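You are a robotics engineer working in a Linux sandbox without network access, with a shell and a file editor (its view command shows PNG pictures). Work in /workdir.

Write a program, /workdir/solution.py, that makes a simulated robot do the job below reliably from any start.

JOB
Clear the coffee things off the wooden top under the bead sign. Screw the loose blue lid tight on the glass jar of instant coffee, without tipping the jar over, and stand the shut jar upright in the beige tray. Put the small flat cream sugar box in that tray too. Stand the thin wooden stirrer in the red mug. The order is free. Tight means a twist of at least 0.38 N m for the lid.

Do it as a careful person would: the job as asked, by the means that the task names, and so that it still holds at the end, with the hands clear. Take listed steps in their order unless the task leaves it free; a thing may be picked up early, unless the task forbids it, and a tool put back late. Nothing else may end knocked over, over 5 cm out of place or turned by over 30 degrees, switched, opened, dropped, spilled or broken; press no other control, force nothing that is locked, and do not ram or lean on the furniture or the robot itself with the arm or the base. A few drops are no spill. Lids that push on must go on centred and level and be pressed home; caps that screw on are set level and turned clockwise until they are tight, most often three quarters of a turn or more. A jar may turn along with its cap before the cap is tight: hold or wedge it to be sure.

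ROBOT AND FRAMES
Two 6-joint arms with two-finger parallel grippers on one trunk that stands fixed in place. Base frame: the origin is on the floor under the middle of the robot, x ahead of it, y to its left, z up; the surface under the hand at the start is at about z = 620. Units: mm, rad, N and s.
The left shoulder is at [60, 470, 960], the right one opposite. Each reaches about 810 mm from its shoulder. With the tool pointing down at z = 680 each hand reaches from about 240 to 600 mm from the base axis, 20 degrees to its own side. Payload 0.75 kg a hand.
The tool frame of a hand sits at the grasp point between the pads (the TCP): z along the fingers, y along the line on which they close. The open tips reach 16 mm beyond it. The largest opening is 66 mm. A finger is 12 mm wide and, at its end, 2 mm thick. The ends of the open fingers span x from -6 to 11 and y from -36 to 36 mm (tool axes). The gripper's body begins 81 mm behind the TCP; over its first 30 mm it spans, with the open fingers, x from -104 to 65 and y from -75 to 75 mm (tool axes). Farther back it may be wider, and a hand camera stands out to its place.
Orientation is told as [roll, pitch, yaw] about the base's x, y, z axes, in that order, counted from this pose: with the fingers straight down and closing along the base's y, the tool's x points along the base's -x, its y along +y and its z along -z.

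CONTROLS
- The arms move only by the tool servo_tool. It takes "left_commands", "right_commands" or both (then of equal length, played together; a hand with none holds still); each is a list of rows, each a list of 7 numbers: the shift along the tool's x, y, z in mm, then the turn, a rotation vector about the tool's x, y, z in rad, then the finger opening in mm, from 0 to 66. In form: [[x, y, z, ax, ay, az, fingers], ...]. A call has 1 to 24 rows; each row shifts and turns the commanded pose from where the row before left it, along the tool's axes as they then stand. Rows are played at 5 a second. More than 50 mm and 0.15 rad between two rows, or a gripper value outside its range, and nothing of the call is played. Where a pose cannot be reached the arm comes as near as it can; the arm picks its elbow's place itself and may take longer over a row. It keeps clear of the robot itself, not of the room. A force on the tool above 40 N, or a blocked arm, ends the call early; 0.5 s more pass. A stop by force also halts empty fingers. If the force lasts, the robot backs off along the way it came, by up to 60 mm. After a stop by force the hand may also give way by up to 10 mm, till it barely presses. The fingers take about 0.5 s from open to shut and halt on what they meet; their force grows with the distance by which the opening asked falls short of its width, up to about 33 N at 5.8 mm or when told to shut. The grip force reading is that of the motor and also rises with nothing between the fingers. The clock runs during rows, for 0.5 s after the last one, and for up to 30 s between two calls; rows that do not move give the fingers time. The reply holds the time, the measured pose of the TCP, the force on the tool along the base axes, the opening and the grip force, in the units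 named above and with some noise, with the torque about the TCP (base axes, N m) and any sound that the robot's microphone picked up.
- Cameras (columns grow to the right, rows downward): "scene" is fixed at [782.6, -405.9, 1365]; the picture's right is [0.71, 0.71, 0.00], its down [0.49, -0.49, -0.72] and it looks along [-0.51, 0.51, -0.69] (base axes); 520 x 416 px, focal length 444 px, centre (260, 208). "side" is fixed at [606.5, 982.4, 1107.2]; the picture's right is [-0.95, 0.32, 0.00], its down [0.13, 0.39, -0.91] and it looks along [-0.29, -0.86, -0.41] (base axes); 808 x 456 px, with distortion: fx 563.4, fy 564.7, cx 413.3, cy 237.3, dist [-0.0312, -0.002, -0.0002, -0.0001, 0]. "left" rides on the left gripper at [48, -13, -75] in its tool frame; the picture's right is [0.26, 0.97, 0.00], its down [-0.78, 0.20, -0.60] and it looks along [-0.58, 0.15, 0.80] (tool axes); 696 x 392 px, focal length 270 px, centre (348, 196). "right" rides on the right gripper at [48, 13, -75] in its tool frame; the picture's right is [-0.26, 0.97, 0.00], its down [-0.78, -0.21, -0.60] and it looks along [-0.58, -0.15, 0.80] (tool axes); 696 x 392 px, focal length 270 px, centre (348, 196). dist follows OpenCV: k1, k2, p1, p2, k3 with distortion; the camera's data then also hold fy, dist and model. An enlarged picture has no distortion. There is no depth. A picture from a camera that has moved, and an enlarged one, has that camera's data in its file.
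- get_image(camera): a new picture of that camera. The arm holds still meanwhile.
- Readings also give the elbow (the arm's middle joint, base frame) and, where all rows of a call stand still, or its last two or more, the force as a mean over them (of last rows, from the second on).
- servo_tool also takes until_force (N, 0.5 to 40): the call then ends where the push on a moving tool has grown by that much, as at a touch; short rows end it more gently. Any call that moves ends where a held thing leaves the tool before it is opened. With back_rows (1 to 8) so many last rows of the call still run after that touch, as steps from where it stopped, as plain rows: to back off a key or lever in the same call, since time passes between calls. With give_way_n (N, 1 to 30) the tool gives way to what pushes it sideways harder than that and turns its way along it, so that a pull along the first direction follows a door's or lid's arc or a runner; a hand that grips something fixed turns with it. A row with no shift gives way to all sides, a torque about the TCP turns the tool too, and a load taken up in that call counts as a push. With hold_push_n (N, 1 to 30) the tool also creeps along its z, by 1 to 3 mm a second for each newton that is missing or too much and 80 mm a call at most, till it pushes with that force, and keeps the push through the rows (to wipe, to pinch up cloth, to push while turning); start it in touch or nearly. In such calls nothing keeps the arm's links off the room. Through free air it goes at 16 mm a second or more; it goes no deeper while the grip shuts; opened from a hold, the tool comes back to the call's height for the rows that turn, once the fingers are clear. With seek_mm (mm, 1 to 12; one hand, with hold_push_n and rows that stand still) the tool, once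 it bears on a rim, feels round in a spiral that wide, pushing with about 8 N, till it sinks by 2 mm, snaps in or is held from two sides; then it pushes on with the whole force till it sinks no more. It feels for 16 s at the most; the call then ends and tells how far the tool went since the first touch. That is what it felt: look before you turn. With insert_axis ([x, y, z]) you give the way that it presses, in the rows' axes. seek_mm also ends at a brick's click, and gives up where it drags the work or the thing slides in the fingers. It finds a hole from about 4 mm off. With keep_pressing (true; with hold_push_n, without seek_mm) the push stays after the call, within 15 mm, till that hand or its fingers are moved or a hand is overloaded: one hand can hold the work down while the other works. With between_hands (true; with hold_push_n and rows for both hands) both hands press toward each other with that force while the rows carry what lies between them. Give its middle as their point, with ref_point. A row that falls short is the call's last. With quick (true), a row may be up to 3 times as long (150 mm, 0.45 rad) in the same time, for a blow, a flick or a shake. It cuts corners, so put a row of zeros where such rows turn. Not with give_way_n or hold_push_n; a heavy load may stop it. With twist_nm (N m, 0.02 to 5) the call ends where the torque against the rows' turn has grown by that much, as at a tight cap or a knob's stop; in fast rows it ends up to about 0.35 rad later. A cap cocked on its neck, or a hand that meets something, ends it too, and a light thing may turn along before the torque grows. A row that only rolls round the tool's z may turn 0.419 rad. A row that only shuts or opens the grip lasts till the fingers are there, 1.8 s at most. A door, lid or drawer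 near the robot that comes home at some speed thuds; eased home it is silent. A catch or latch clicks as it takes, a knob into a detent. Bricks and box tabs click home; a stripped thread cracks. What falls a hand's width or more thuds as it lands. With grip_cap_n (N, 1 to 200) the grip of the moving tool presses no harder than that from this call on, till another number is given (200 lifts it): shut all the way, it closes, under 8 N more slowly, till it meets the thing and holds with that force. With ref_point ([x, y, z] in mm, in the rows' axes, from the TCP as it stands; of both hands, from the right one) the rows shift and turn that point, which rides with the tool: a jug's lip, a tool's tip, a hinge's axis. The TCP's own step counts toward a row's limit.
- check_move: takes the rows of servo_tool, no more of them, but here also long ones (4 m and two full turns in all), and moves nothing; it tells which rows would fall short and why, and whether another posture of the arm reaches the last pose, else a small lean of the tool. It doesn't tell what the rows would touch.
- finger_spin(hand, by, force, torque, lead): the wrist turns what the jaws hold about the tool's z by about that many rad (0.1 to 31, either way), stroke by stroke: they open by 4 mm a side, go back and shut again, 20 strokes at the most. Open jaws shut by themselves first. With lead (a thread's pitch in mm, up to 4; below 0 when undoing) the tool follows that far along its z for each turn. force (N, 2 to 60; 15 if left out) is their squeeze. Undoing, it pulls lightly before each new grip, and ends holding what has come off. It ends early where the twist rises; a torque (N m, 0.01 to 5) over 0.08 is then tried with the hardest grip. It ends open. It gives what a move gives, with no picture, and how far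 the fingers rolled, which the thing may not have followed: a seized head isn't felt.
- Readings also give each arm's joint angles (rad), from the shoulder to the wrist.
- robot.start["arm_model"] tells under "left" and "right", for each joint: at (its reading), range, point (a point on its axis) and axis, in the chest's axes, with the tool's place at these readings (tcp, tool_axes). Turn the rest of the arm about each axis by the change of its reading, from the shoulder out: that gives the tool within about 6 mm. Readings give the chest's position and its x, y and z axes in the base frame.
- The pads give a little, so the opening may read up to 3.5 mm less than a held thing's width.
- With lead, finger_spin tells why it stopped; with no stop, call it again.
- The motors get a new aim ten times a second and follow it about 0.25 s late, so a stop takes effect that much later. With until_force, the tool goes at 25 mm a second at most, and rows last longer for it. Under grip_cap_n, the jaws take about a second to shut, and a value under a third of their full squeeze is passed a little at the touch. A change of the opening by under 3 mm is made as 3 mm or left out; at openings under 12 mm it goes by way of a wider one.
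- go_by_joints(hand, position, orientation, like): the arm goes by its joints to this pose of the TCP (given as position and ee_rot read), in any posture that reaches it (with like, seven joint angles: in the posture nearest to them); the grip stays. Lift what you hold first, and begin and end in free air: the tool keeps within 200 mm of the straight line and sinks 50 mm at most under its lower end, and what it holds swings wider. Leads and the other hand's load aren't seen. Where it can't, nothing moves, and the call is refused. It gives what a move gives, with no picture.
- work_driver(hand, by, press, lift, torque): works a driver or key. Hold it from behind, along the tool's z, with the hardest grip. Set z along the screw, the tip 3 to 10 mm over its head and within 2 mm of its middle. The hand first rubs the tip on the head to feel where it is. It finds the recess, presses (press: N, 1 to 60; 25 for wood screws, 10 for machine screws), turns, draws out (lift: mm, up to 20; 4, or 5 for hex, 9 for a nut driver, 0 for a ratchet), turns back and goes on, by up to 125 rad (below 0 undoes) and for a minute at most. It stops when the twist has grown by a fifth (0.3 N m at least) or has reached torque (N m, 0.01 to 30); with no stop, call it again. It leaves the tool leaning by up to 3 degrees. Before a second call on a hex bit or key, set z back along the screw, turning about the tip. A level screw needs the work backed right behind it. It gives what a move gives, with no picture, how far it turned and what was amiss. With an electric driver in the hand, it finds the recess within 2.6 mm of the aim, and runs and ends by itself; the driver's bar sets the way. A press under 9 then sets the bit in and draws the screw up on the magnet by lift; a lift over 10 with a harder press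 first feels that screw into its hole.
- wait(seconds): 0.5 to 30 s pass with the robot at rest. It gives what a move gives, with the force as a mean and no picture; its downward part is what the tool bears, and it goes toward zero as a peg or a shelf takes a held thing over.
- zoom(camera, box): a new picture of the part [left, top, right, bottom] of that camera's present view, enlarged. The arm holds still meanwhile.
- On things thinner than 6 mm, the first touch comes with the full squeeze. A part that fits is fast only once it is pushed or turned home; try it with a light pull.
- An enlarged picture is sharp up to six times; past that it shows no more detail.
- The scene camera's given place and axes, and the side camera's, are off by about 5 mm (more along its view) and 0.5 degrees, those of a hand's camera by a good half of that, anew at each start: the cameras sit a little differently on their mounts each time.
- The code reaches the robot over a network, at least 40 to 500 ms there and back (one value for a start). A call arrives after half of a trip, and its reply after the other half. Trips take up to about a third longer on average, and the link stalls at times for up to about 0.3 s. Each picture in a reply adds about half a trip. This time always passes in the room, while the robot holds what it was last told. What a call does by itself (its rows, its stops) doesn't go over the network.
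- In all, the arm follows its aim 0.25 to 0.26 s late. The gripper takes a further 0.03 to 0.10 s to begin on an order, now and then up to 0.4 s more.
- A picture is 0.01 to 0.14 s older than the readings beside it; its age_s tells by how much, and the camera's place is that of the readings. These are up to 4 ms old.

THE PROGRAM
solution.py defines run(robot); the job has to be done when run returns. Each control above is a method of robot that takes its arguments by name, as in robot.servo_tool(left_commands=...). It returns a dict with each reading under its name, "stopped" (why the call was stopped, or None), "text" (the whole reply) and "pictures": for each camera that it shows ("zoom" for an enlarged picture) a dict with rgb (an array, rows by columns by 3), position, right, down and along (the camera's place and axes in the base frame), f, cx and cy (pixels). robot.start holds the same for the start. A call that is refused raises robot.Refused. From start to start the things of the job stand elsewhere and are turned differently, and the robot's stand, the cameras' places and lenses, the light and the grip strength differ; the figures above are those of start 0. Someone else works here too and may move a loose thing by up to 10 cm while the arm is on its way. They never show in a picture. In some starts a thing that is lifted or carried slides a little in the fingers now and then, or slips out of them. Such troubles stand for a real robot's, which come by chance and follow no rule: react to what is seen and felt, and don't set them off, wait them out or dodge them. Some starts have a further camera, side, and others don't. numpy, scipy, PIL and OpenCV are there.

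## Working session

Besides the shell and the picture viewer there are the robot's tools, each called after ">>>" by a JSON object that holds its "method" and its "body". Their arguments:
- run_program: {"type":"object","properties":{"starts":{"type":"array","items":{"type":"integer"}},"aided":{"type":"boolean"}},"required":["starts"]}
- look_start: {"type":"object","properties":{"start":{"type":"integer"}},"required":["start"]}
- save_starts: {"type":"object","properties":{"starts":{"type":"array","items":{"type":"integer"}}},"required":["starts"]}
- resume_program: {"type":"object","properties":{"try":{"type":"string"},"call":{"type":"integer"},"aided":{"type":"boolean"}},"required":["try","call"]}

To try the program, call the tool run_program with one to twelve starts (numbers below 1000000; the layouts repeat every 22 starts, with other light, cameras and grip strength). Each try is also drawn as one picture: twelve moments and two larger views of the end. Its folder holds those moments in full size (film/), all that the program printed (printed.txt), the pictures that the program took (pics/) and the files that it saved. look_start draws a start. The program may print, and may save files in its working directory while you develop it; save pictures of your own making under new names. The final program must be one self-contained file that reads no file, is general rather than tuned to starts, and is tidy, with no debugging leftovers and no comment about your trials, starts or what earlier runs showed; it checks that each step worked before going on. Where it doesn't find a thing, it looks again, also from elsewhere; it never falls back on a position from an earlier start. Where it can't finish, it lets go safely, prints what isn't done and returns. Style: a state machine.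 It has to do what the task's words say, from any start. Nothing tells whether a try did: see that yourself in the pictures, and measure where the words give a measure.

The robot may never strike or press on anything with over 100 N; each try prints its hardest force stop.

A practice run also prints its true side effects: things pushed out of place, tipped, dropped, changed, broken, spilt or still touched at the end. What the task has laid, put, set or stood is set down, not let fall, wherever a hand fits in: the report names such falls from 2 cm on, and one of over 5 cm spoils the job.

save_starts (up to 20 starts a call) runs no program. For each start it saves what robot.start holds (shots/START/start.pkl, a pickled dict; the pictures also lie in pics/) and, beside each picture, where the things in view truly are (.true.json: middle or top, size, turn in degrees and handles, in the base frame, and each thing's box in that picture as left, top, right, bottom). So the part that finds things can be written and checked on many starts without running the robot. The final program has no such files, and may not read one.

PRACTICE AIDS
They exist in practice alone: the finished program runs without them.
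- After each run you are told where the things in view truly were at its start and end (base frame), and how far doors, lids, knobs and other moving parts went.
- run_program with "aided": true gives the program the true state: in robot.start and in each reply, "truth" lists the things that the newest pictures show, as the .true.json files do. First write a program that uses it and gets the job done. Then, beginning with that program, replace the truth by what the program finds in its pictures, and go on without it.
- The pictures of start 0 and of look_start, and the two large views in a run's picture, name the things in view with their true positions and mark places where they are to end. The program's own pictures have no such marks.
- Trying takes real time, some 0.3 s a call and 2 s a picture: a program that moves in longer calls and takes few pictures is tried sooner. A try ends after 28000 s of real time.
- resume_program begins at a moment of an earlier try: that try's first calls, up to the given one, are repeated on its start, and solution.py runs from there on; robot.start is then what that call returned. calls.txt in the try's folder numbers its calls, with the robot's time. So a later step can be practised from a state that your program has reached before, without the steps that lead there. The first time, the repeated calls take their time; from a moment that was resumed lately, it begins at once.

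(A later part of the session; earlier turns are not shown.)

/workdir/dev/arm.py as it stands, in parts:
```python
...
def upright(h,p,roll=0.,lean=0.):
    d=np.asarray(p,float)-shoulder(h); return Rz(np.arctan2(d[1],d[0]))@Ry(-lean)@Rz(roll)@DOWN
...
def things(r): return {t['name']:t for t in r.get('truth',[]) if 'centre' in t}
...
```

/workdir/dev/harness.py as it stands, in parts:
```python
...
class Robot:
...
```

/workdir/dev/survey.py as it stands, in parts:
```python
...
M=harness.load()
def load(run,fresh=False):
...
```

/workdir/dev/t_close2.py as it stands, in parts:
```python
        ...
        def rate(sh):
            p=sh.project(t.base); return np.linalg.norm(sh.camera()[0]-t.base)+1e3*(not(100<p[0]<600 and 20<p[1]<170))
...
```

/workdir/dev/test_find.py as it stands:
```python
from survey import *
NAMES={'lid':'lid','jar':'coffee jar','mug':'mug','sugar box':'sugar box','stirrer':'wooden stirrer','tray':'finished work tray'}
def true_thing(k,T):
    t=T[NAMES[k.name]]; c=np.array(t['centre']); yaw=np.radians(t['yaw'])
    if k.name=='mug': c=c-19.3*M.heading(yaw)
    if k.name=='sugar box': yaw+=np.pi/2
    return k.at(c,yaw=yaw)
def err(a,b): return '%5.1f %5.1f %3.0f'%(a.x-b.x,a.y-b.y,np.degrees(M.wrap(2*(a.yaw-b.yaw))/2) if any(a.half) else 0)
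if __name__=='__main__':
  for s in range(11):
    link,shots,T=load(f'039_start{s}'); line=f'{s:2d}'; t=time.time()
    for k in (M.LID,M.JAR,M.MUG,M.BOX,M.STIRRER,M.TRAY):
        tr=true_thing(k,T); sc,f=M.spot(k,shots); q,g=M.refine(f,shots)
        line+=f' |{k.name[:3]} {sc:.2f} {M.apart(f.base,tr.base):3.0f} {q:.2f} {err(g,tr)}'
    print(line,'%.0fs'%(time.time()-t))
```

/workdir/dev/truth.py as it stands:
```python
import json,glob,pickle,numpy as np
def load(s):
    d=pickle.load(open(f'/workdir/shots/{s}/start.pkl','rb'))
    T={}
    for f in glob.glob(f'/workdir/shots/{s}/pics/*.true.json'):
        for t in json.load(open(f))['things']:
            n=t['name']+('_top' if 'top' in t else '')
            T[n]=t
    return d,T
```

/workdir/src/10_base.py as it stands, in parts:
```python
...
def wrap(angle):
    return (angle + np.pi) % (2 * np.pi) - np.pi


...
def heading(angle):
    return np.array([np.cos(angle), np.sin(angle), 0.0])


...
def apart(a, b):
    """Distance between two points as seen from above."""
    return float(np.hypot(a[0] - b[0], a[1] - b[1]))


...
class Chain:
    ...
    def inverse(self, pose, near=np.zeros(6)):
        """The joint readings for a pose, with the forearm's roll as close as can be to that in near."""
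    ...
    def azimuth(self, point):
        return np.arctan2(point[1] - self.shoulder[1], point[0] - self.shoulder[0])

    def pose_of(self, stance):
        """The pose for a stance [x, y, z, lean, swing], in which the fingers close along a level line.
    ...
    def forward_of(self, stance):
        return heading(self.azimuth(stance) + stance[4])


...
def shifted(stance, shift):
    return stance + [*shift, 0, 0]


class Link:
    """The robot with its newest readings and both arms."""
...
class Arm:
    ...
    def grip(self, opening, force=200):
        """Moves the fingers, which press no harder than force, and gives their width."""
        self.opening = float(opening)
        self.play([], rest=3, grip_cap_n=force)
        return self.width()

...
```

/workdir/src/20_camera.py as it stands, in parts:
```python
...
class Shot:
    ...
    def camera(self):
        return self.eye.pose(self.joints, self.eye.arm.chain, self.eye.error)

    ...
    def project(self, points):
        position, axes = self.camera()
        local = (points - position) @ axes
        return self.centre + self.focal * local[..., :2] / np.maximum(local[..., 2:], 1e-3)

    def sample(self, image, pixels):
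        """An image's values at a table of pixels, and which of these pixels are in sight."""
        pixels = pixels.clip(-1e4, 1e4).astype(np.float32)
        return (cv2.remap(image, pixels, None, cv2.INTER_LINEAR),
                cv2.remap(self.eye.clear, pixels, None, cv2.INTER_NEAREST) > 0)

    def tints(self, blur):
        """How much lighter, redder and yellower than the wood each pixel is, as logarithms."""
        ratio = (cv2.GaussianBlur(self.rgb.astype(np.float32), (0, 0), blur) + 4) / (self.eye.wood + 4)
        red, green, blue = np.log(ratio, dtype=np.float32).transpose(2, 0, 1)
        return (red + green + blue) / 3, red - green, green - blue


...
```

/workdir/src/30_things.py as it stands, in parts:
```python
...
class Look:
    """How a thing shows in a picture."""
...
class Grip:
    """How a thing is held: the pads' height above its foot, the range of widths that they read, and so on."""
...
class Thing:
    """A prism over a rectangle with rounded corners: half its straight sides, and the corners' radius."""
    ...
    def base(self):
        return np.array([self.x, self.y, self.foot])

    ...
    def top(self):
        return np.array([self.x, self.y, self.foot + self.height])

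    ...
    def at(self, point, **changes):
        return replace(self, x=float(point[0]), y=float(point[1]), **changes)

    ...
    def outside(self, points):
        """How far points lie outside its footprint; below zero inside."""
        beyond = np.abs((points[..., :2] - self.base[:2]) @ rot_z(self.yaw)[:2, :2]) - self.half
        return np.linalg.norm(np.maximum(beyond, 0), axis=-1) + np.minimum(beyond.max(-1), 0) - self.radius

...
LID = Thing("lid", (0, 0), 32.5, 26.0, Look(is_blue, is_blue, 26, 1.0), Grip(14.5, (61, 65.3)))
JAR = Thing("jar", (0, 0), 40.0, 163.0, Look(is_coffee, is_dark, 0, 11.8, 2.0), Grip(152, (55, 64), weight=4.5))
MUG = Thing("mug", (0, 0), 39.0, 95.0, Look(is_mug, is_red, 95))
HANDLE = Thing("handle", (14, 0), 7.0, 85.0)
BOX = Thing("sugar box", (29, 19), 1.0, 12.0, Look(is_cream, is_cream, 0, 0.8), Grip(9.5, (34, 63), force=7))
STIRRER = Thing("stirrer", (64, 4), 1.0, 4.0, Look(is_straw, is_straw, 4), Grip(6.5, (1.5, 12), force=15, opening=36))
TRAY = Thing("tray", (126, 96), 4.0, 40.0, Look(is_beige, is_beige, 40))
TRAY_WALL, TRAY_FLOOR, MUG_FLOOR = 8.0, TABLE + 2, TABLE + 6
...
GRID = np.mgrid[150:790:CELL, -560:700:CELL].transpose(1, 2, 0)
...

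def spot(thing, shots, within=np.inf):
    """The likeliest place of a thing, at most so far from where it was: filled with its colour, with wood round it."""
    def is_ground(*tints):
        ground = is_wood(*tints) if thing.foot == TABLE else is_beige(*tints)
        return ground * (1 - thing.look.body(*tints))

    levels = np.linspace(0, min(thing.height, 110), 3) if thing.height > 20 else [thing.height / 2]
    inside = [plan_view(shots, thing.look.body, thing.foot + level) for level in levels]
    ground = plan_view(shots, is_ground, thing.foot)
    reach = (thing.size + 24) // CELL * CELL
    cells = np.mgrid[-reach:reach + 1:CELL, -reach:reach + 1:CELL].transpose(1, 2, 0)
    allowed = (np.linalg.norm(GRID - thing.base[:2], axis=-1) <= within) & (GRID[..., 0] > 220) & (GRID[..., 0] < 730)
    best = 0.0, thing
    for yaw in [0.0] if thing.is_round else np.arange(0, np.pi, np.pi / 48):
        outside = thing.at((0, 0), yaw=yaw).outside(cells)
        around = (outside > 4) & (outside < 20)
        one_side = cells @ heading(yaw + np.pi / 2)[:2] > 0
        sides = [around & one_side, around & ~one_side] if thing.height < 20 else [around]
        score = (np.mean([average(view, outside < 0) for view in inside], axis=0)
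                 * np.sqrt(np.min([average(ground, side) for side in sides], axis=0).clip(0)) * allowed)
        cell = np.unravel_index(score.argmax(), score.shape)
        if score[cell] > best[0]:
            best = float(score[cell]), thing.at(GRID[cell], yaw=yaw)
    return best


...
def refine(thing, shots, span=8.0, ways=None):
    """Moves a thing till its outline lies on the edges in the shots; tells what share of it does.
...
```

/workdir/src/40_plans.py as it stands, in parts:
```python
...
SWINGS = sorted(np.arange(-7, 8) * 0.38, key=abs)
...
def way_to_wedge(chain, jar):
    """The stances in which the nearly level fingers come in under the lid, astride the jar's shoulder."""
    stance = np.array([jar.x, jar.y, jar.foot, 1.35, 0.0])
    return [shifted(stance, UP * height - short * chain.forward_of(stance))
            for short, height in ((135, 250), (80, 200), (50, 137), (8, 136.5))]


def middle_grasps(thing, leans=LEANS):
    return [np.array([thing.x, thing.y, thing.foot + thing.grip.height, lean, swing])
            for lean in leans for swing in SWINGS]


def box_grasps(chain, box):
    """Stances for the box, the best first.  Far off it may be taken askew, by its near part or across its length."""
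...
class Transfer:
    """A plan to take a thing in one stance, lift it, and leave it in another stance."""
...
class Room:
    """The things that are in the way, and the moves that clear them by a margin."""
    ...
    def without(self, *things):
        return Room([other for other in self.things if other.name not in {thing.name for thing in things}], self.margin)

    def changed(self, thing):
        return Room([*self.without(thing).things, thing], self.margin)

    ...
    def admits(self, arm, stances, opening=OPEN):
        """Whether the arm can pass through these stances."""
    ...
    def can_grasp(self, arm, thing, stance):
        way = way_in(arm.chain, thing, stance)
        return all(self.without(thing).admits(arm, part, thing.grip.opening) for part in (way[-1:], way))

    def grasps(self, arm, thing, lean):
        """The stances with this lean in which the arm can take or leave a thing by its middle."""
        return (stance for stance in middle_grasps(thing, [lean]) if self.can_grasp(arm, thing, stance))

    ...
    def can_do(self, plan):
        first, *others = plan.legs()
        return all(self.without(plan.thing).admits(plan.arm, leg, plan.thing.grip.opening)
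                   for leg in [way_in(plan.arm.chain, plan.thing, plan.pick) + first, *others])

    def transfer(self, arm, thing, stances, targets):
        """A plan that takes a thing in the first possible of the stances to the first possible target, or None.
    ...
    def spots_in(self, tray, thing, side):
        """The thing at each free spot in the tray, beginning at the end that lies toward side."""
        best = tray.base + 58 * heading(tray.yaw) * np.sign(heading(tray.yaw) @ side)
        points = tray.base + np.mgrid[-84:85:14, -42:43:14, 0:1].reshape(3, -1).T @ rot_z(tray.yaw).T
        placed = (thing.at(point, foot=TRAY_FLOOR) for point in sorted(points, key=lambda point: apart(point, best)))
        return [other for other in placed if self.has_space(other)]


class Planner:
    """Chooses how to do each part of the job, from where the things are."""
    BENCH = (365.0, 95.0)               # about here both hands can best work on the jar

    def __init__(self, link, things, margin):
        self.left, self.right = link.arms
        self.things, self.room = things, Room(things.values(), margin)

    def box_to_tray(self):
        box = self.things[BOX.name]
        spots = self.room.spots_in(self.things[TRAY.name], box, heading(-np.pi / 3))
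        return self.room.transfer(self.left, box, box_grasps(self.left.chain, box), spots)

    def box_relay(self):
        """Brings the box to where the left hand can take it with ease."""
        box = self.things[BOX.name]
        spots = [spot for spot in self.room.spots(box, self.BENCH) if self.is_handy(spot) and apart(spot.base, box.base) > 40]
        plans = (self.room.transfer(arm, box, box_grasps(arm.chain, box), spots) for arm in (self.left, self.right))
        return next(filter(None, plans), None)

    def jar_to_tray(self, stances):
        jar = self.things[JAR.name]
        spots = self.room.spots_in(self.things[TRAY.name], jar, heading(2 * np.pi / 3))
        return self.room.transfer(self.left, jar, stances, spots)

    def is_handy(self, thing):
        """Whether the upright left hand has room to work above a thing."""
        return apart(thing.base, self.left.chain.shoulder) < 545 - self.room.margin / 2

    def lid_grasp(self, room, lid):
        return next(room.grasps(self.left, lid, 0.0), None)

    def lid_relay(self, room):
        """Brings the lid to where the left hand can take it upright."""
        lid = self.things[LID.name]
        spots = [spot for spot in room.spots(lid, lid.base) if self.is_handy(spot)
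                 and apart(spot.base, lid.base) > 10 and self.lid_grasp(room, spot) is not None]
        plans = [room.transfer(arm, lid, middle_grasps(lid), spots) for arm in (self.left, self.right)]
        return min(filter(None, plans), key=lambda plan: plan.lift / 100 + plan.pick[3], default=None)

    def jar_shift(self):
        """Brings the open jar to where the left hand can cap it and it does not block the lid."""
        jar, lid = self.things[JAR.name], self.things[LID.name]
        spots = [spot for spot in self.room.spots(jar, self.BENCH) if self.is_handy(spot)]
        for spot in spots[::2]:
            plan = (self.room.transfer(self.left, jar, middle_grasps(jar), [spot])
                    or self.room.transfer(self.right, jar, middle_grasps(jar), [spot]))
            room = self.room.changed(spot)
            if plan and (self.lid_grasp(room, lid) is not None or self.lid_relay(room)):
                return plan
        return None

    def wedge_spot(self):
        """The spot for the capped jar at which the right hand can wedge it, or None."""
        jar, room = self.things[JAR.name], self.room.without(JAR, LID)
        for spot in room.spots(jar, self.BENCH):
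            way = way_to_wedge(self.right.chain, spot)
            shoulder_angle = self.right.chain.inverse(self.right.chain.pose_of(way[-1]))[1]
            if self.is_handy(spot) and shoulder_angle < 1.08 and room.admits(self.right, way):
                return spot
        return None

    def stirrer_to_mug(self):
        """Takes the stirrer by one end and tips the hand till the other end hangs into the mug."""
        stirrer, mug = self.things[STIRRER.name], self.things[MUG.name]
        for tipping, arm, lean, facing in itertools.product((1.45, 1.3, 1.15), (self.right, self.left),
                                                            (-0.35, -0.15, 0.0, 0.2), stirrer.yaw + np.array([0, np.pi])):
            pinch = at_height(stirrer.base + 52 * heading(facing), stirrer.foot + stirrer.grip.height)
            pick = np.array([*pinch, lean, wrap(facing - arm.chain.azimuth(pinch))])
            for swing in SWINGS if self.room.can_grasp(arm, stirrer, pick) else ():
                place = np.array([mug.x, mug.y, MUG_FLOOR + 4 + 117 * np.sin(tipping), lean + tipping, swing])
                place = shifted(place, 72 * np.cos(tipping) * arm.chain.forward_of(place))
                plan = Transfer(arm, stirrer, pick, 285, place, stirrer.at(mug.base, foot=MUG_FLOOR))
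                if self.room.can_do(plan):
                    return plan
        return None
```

```bash
cd /workdir; python3 - <<'EOF'
s=open('src/30_things.py').read()
s=s.replace('''MUG = Thing(''','''SHUT_JAR = Thing("jar", (0, 0), 40.0, 167.0, Look(is_coffee, is_blue, 24, 8.5), Grip(156, (61, 65.3), weight=4.5))
MUG = Thing(''',1)
s=s.replace('''def spot(thing, shots, within=np.inf):
    """The likeliest place of a thing, at most so far from where it was: filled with its colour, with wood round it."""''','''def spot(thing, shots, allowed=True):
    """The likeliest of the allowed cells for a thing: filled with its colour, with bare ground round it."""''')
s=s.replace("allowed = (np.linalg.norm(GRID - thing.base[:2], axis=-1) <= within) & (GRID[..., 0] > 220) & (GRID[..., 0] < 730)","allowed = allowed & (GRID[..., 0] > 220) & (GRID[..., 0] < 730)")
s+='''

def in_space(thing, shot):
    """Ways for refine in which a thing also nears or leaves the camera."""
    sight = thing.top - shot.camera()[0]
    return np.c_[[[1, 0, 0], [0, 1, 0], sight / abs(sight[2])], np.zeros((3, 3))]


def share(rate, shot, points):
    """The mean rating of those points that a shot shows; None if it shows few of them."""
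    rating, seen = shot.sample(rate(*shot.tints(1.0)), shot.project(points)[None])
    return float(rating[seen].mean()) if seen.mean() > 0.5 else None


def core(thing, levels, inset):
    """Points that fill a thing at these heights above its foot, up to so far from its side."""
    cells = thing.base + np.mgrid[-160:161:4, -160:161:4, 0:1].reshape(3, -1).T
    return np.vstack([cells[thing.outside(cells) < -inset] + UP * level for level in levels])


def has_gone(thing, shots):
    """Whether bare wood shows where a thing stood."""
    points = core(thing, np.array([0.2, 0.8]) * min(thing.height, 95), 9)
    return any((share(is_wood, shot, points) or 0) > 0.25 for shot in shots)


def locate(thing, shots, tray=None):
    """The thing where the shots show it, on the wood or in the tray, or None."""
    areas = {TABLE: tray.outside(GRID) > 0, TRAY_FLOOR: tray.outside(GRID) < -TRAY_WALL} if tray else {TABLE: True}
    found = [spot(replace(thing, foot=foot), shots, area) for foot, area in areas.items()]
    for score, thing in sorted(found, key=lambda pair: -pair[0]):
        quality, fitted = (1.0, thing) if thing.look.line else refine(thing, shots, max(8.0, thing.size / 6))
        print(f"   {thing.name} {thing.foot:.0f} score {score:.2f} quality {quality:.2f} {fitted.base.round(1)}")  # DEV
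        if score > 0.2 and quality > 0.45:
            return fitted
    return None


def find_handle(mug, shots):
    """The handle on that side of the mug where most of the shots show red."""
    def redness(handle):
        shares = (share(is_red, shot, core(handle.at(handle.base + 8 * heading(handle.yaw)), (30, 50, 70), 3))
                  for shot in shots)
        return sum(np.sqrt(value or 0) for value in shares)

    return max((HANDLE.at(mug.base + 57 * heading(yaw), yaw=yaw) for yaw in np.arange(36) * np.pi / 18), key=redness)


def find_lid_on(jar, shots):
    """The lid if it lies or sits on the jar, else None."""
    quality, lid = refine(LID.at(jar.base, foot=jar.top[2] - 11), shots, 16, np.eye(6)[:3])
    print(f"   lid on jar quality {quality:.2f} {lid.base.round(1)}")  # DEV
    return lid if quality > 0.45 else None


def holds_stirrer(mug, shots):
    """Whether wood shows against the grey inside of the mug."""
    shares = [share(is_wood, shot, core(mug, [mug.height], 9)) for shot in shots]
    print("   in mug", [value and round(value, 2) for value in shares])  # DEV
    return np.median([value for value in shares if value is not None] or [0]) > 0.03
'''
open('src/30_things.py','w').write(s)

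s=open('src/40_plans.py').read()
a=s.index('class Planner:')
s=s[:a]+'''class Planner:
    """Chooses how to do each part of the job, from where the things are.  Each choice is None if there is no way."""
    BENCH = (365.0, 95.0)               # about here both hands can best work on the jar

    def __init__(self, link, things, margin):
        self.left, self.right = link.arms
        self.things, self.room = things, Room(things.values(), margin)

    def is_handy(self, thing):
        """Whether the upright left hand has room to work above a thing."""
        return apart(thing.base, self.left.chain.shoulder) < 545 - self.room.margin / 2

    def box_to_tray(self):
        box = self.things[BOX.name]
        spots = self.room.spots_in(self.things[TRAY.name], box, heading(-np.pi / 3))
        return self.room.transfer(self.left, box, box_grasps(self.left.chain, box), spots)

    def box_relay(self):
        """Brings the box to where the left hand can take it with ease."""
        box = self.things[BOX.name]
        spots = [spot for spot in self.room.spots(box, self.BENCH)
                 if self.is_handy(spot) and apart(spot.base, box.base) > 40]
        plans = (self.room.transfer(arm, box, box_grasps(arm.chain, box), spots) for arm in (self.left, self.right))
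        return next(filter(None, plans), None)

    def suits_capping(self, jar):
        """Whether the left hand can turn a lid on the jar at this place while the right one wedges it."""
        way = way_to_wedge(self.right.chain, jar)
        shoulder_angle = self.right.chain.inverse(self.right.chain.pose_of(way[-1]))[1]
        return (jar.foot == TABLE and self.is_handy(jar) and shoulder_angle < 1.11 - self.room.margin / 800
                and self.room.without(JAR, LID).admits(self.right, way))

    def lid_grasp(self, room=None, lid=None):
        """The stance in which the left hand takes the lid upright."""
        lid, room = lid or self.things[LID.name], room or self.room
        return next((room.without(JAR) if lid.foot > TRAY_FLOOR else room).grasps(self.left, lid, 0.0), None)

    def lid_relay(self, room=None):
        """Brings the lid to where the left hand can take it upright."""
        lid, room = self.things[LID.name], room or self.room
        spots = [spot for spot in room.spots(lid, lid.base) if self.is_handy(spot)
                 and apart(spot.base, lid.base) > 10 and self.lid_grasp(room, spot) is not None]
        plans = [room.transfer(arm, lid, middle_grasps(lid), spots) for arm in (self.left, self.right)]
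        return min(filter(None, plans), key=lambda plan: plan.lift / 100 + plan.pick[3], default=None)

    def jar_shift(self):
        """Brings the jar to where it can be capped and does not block the lid."""
        jar = self.things[JAR.name]
        spots = [spot for spot in self.room.spots(jar, self.BENCH) if self.suits_capping(spot)]
        for spot in spots:
            plan = (self.room.transfer(self.left, jar, middle_grasps(jar), [spot])
                    or self.room.transfer(self.right, jar, middle_grasps(jar), [spot]))
            room = self.room.changed(spot)
            if plan and (LID.name not in self.things or self.lid_grasp(room) is not None or self.lid_relay(room)):
                return plan
        return None

    def jar_to_tray(self):
        jar = self.things[JAR.name]
        spots = self.room.spots_in(self.things[TRAY.name], jar, heading(2 * np.pi / 3))
        return self.room.transfer(self.left, jar, middle_grasps(jar), spots)

    def stirrer_to_mug(self):
        """Takes the stirrer by one end and tips the hand till the other end hangs into the mug."""
        stirrer, mug = self.things[STIRRER.name], self.things[MUG.name]
        for tipping, arm, lean, end in itertools.product((1.45, 1.3, 1.15), (self.right, self.left),
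                                                         (-0.35, -0.15, 0.0, 0.2), (0, np.pi)):
            pinch = stirrer.base + 52 * heading(stirrer.yaw + end) + UP * stirrer.grip.height
            pick = np.array([*pinch, lean, wrap(stirrer.yaw + end - arm.chain.azimuth(pinch))])
            for swing in SWINGS if self.room.can_grasp(arm, stirrer, pick) else ():
                place = np.array([mug.x, mug.y, MUG_FLOOR + 4 + 117 * np.sin(tipping), lean + tipping, swing])
                place = shifted(place, 72 * np.cos(tipping) * arm.chain.forward_of(place))
                plan = Transfer(arm, stirrer, pick, 300, place, stirrer.at(mug.base, foot=MUG_FLOOR))
                if self.room.can_do(plan):
                    return plan
        return None
'''
open('src/40_plans.py','w').write(s)
EOF
cd dev; cat > t_plan.py <<'EOF'
from survey import *
import truth, types, sys
from test_find import true_thing
link=M.Link(harness.Robot(None,'039_start0'))
def world(s):
    d,T=truth.load(s)
    if 'finished work tray' not in T: T['finished work tray']=dict(centre=[420,350,640],yaw=20)
    W={k.name:true_thing(k,T) for k in (M.LID,M.JAR,M.MUG,M.BOX,M.STIRRER,M.TRAY)}
    m=W['mug']; W['handle']=M.HANDLE.at(m.base+57*M.heading(m.yaw),yaw=m.yaw)
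    return W
def show(p): return f'{p.arm.side[0]} {p.thing.name[:3]} l{p.pick[3]:.1f} s{p.pick[4]:.1f}>{p.place[4]:.1f} h{p.lift:.0f} ({p.target.x:.0f},{p.target.y:.0f})'
def best(W,f,ms=M.MARGINS):
    for m in ms:
        r=f(M.Planner(link,W,m))
        if r is not None: return m,r
    return 0,None
if __name__=='__main__':
  for s in (map(int,sys.argv[1:]) if sys.argv[1:] else range(22)):
    W=world(s); t=time.time(); out=[]
    m,p=best(W,lambda P:P.box_to_tray(),(24,12))
    if p: out.append(f'{m:.0f} '+show(p)); W[p.thing.name]=p.target
    for i in range(4):
        def step(P):
            if M.Planner(link,W,12).suits_capping(W['jar']):
                g=P.lid_grasp()
                if g is not None: return g
                r=P.lid_relay()
                if r: return r
            return P.jar_shift()
        m,p=best(W,step)
        if p is None: out.append('LID?'); break
        if isinstance(p,np.ndarray): out.append(f'{m:.0f} cap s{p[4]:.1f}'); break
        out.append(f'{m:.0f} '+show(p)); W[p.thing.name]=p.target
    W.pop('lid'); W['jar']=M.SHUT_JAR.at(W['jar'].base)
    m,p=best(W,lambda P:P.jar_to_tray()); out.append(f'{m:.0f} '+show(p) if p else 'STOW?'); W['jar']=p.target
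    for i in range(3):
        if W['sugar box'].foot>620: break
        m,p=best(W,lambda P:P.box_to_tray() or P.box_relay())
        if not p: out.append('BOX?'); break
        out.append(f'{m:.0f} '+show(p)); W[p.thing.name]=p.target
    m,p=best(W,lambda P:P.stirrer_to_mug()); out.append(f'{m:.0f} '+show(p)+f' L{p.place[3]:.2f}' if p else 'STIR?')
    print(s,' | '.join(out),'%.0fs'%(time.time()-t),flush=True)
EOF
timeout 560 python3 t_plan.py | grep -v '^  \|pairs'
```

```text
0 24 l sug l0.5 s-0.1>-1.1 h85 (395,358) | 4 l jar l0.0 s0.0>0.0 h12 (365,140) | 4 l jar l0.0 s0.0>0.0 h12 (365,140) | 4 l jar l0.0 s0.0>0.0 h12 (365,140) | 4 l jar l0.0 s0.0>0.0 h12 (365,140) | 24 l jar l0.0 s0.0>0.0 h52 (318,441) | 12 r sti l0.0 s2.5>0.0 h300 (362,-33) L1.45 4s
1 24 l jar l0.0 s0.0>0.0 h12 (380,95) | 24 l lid l0.2 s0.4>-0.8 h180 (485,155) | 24 cap s-1.1 | 24 l jar l0.0 s0.0>0.0 h52 (330,427) | 24 l sug l0.6 s0.4>1.9 h12 (365,125) | 24 l sug l0.0 s-2.2>0.0 h12 (365,80) | 24 l sug l0.0 s-2.2>0.0 h12 (365,125) | 24 r sti l-0.3 s0.1>-0.4 h300 (542,-69) L1.10 3s
2 24 l sug l0.3 s-0.5>-0.4 h85 (497,318) | 24 l jar l0.0 s0.0>0.0 h12 (380,110) | 24 r lid l0.0 s0.0>-1.1 h12 (305,5) | 24 cap s1.1 | 24 l jar l0.0 s0.0>0.0 h52 (411,390) | 24 r sti l-0.3 s1.1>-0.4 h300 (574,-128) L1.10 2s
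3 24 l sug l0.2 s-0.9>0.0 h85 (544,270) | 24 l jar l0.0 s0.0>0.0 h12 (380,95) | 24 l lid l0.2 s0.4>-0.8 h180 (305,200) | 24 cap s0.8 | 24 l jar l0.0 s0.0>0.0 h52 (486,366) | 24 r sti l-0.3 s1.1>-0.4 h300 (597,-153) L1.10 2s
4 24 l jar l0.0 s0.0>0.0 h12 (410,95) | 24 r lid l0.0 s0.0>0.4 h12 (305,5) | 24 cap s0.8 | 24 l jar l0.0 s0.0>0.0 h52 (461,361) | 24 r sug l0.5 s0.5>0.0 h12 (350,80) | 24 l sug l0.0 s-0.4>0.0 h12 (395,95) | 24 l sug l0.0 s-0.5>0.0 h12 (350,95) | 24 r sti l-0.3 s0.5>0.0 h300 (592,-179) L1.10 3s
5 24 l sug l0.5 s-0.4>1.1 h85 (473,369) | 24 l jar l0.0 s-0.8>0.0 h12 (380,95) | 24 l lid l0.2 s0.4>-0.8 h180 (485,155) | 24 cap s-1.1 | 24 l jar l0.0 s0.0>0.0 h52 (367,331) | 4 r sti l0.0 s-0.5>-0.4 h300 (450,-233) L1.45 1s
6 24 l sug l0.2 s-0.9>-0.8 h85 (437,344) | 24 l jar l0.0 s0.0>0.0 h12 (380,95) | 24 l lid l0.2 s0.4>-0.8 h180 (305,200) | 24 cap s0.8 | 24 l jar l0.0 s0.0>0.0 h52 (485,446) | 12 r sti l-0.1 s-0.0>0.0 h300 (522,-54) L1.30 3s
7 24 l jar l0.0 s0.0>0.0 h12 (380,110) | 24 r lid l0.5 s-0.4>0.4 h52 (305,5) | 24 cap s1.1 | 24 l jar l0.0 s0.0>0.0 h52 (460,396) | 24 l sug l0.5 s0.4>0.4 h12 (365,95) | 24 l sug l0.0 s-1.9>0.0 h12 (335,65) | 24 l sug l0.0 s-1.8>0.0 h12 (365,95) | 24 r sti l-0.3 s-2.2>0.0 h300 (487,-183) L1.10 2s
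8 24 l sug l0.6 s-0.5>-1.9 h85 (364,295) | 24 l jar l0.0 s0.0>0.0 h12 (380,110) | 24 r lid l0.0 s-0.4>-1.1 h12 (305,5) | 24 cap s1.1 | 12 l jar l0.0 s0.0>0.0 h52 (431,342) | 24 r sti l-0.3 s-0.9>0.0 h300 (443,-109) L1.10 1s
9 24 l jar l0.0 s0.0>0.0 h12 (380,95) | 24 l lid l0.2 s0.4>-0.8 h180 (485,155) | 24 cap s-1.1 | 24 l jar l0.0 s0.0>0.0 h52 (363,400) | 24 l sug l0.5 s0.5>0.4 h12 (365,95) | 24 l sug l0.0 s-2.4>0.0 h12 (335,65) | 24 l sug l0.0 s-2.3>0.0 h12 (365,95) | 24 r sti l-0.3 s-2.2>0.0 h300 (505,-170) L1.10 2s
10 12 l jar l0.3 s0.0>0.0 h12 (365,95) | 12 r lid l0.0 s0.0>-0.8 h12 (305,-10) | 12 cap s1.1 | 24 l jar l0.0 s0.0>0.0 h52 (419,292) | 24 r sug l0.5 s-0.6>0.0 h12 (350,80) | 24 l sug l0.0 s0.6>0.8 h12 (335,125) | 24 l sug l0.2 s0.6>1.1 h12 (365,95) | 24 r sti l-0.3 s2.1>0.0 h300 (595,-255) L1.10 2s
11 12 l jar l0.3 s0.0>0.0 h12 (365,95) | 12 r lid l0.0 s0.0>-0.8 h12 (305,-10) | 12 cap s1.1 | 24 l jar l0.0 s0.0>0.0 h52 (490,326) | 24 r sug l0.6 s-0.6>0.4 h85 (365,65) | 24 l sug l0.0 s0.3>0.4 h12 (350,110) | 24 l sug l0.0 s-2.8>-0.8 h12 (380,80) | 24 r sti l-0.1 s-0.1>-0.8 h300 (543,-313) L1.30 5s
12 24 l sug l0.3 s0.9>-0.4 h260 (484,378) | 24 l jar l0.0 s0.0>0.0 h12 (380,110) | 24 cap s1.1 | 24 l jar l0.0 s0.0>0.0 h52 (396,446) | 12 r sti l0.2 s-1.1>-0.4 h300 (431,-172) L1.65 2s
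13 24 l sug l0.5 s0.3>-1.5 h85 (337,308) | 24 l jar l0.0 s0.0>0.0 h52 (380,95) | 24 l lid l0.2 s0.4>-0.8 h180 (485,155) | 24 cap s-1.1 | 24 l jar l0.0 s0.0>0.0 h52 (359,418) | 24 r sti l-0.3 s-1.6>0.0 h300 (490,-212) L1.10 2s
14 24 l sug l0.3 s0.0>-0.4 h85 (473,369) | 24 l jar l0.0 s0.0>0.0 h12 (380,95) | 24 l lid l0.2 s0.4>-0.8 h180 (485,155) | 24 cap s-1.1 | 24 l jar l0.0 s0.0>0.0 h52 (367,331) | 24 r sti l-0.3 s-1.4>0.0 h300 (453,-70) L1.10 1s
15 24 l sug l0.6 s-0.6>-1.9 h85 (391,356) | 24 l jar l0.0 s0.0>0.0 h52 (395,110) | 24 r lid l0.5 s0.4>0.4 h12 (305,20) | 24 cap s2.7 | 24 l jar l0.0 s0.0>0.0 h52 (473,432) | 12 r sti l-0.3 s-0.9>-0.4 h300 (512,64) L1.10 1s
16 24 l sug l0.3 s-0.6>-0.4 h85 (414,307) | 24 l jar l0.0 s0.0>0.0 h12 (380,95) | 24 l lid l0.2 s0.4>-0.8 h180 (485,155) | 24 cap s-1.1 | 24 l jar l0.0 s0.0>0.0 h52 (370,411) | 24 r sti l-0.3 s-1.2>0.0 h300 (498,-151) L1.10 1s
17 12 l jar l0.0 s0.0>0.0 h12 (365,95) | 12 r lid l0.0 s0.0>-0.8 h12 (305,-10) | 12 cap s1.1 | 24 l jar l0.0 s0.0>0.0 h52 (461,318) | 12 l sug l0.3 s-0.3>1.5 h52 (501,229) | 24 r sti l-0.3 s0.4>0.0 h300 (548,-280) L1.10 6s
18 24 l sug l0.3 s-0.2>-0.4 h85 (514,395) | 24 l jar l0.0 s0.0>0.0 h12 (380,110) | 24 cap s1.1 | 24 l jar l0.0 s0.0>0.0 h52 (408,359) | 24 r sti l-0.1 s-0.1>0.0 h300 (510,-133) L1.30 2s
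19 24 l sug l0.3 s-0.1>-0.4 h85 (473,369) | 24 l jar l0.0 s0.0>0.0 h12 (380,110) | 24 r lid l0.5 s-0.4>0.4 h52 (305,5) | 24 cap s1.1 | 24 l jar l0.0 s0.0>0.0 h52 (367,331) | 24 r sti l-0.1 s-0.4>0.0 h300 (552,-118) L1.30 1s
20 24 l sug l0.0 s1.1>0.0 h85 (469,392) | 24 l jar l0.0 s0.0>0.0 h12 (380,95) | 24 l lid l0.2 s0.4>-0.8 h180 (305,200) | 24 cap s0.8 | 24 l jar l0.0 s0.0>0.0 h52 (371,444) | 24 r sti l-0.3 s-0.9>-0.4 h300 (588,-114) L1.10 3s
21 24 l jar l0.3 s0.0>0.0 h12 (380,110) | 24 r lid l0.0 s0.0>0.8 h12 (305,5) | 24 cap s1.1 | 24 l jar l0.0 s0.0>0.0 h52 (446,368) | 4 r sug l0.2 s0.1>0.0 h12 (350,35) | 24 l sug l0.0 s-1.0>0.0 h12 (365,95) | 24 l sug l0.0 s-1.1>0.0 h12 (335,65) | 24 r sti l-0.3 s0.9>0.0 h300 (511,-158) L1.10 3s
```

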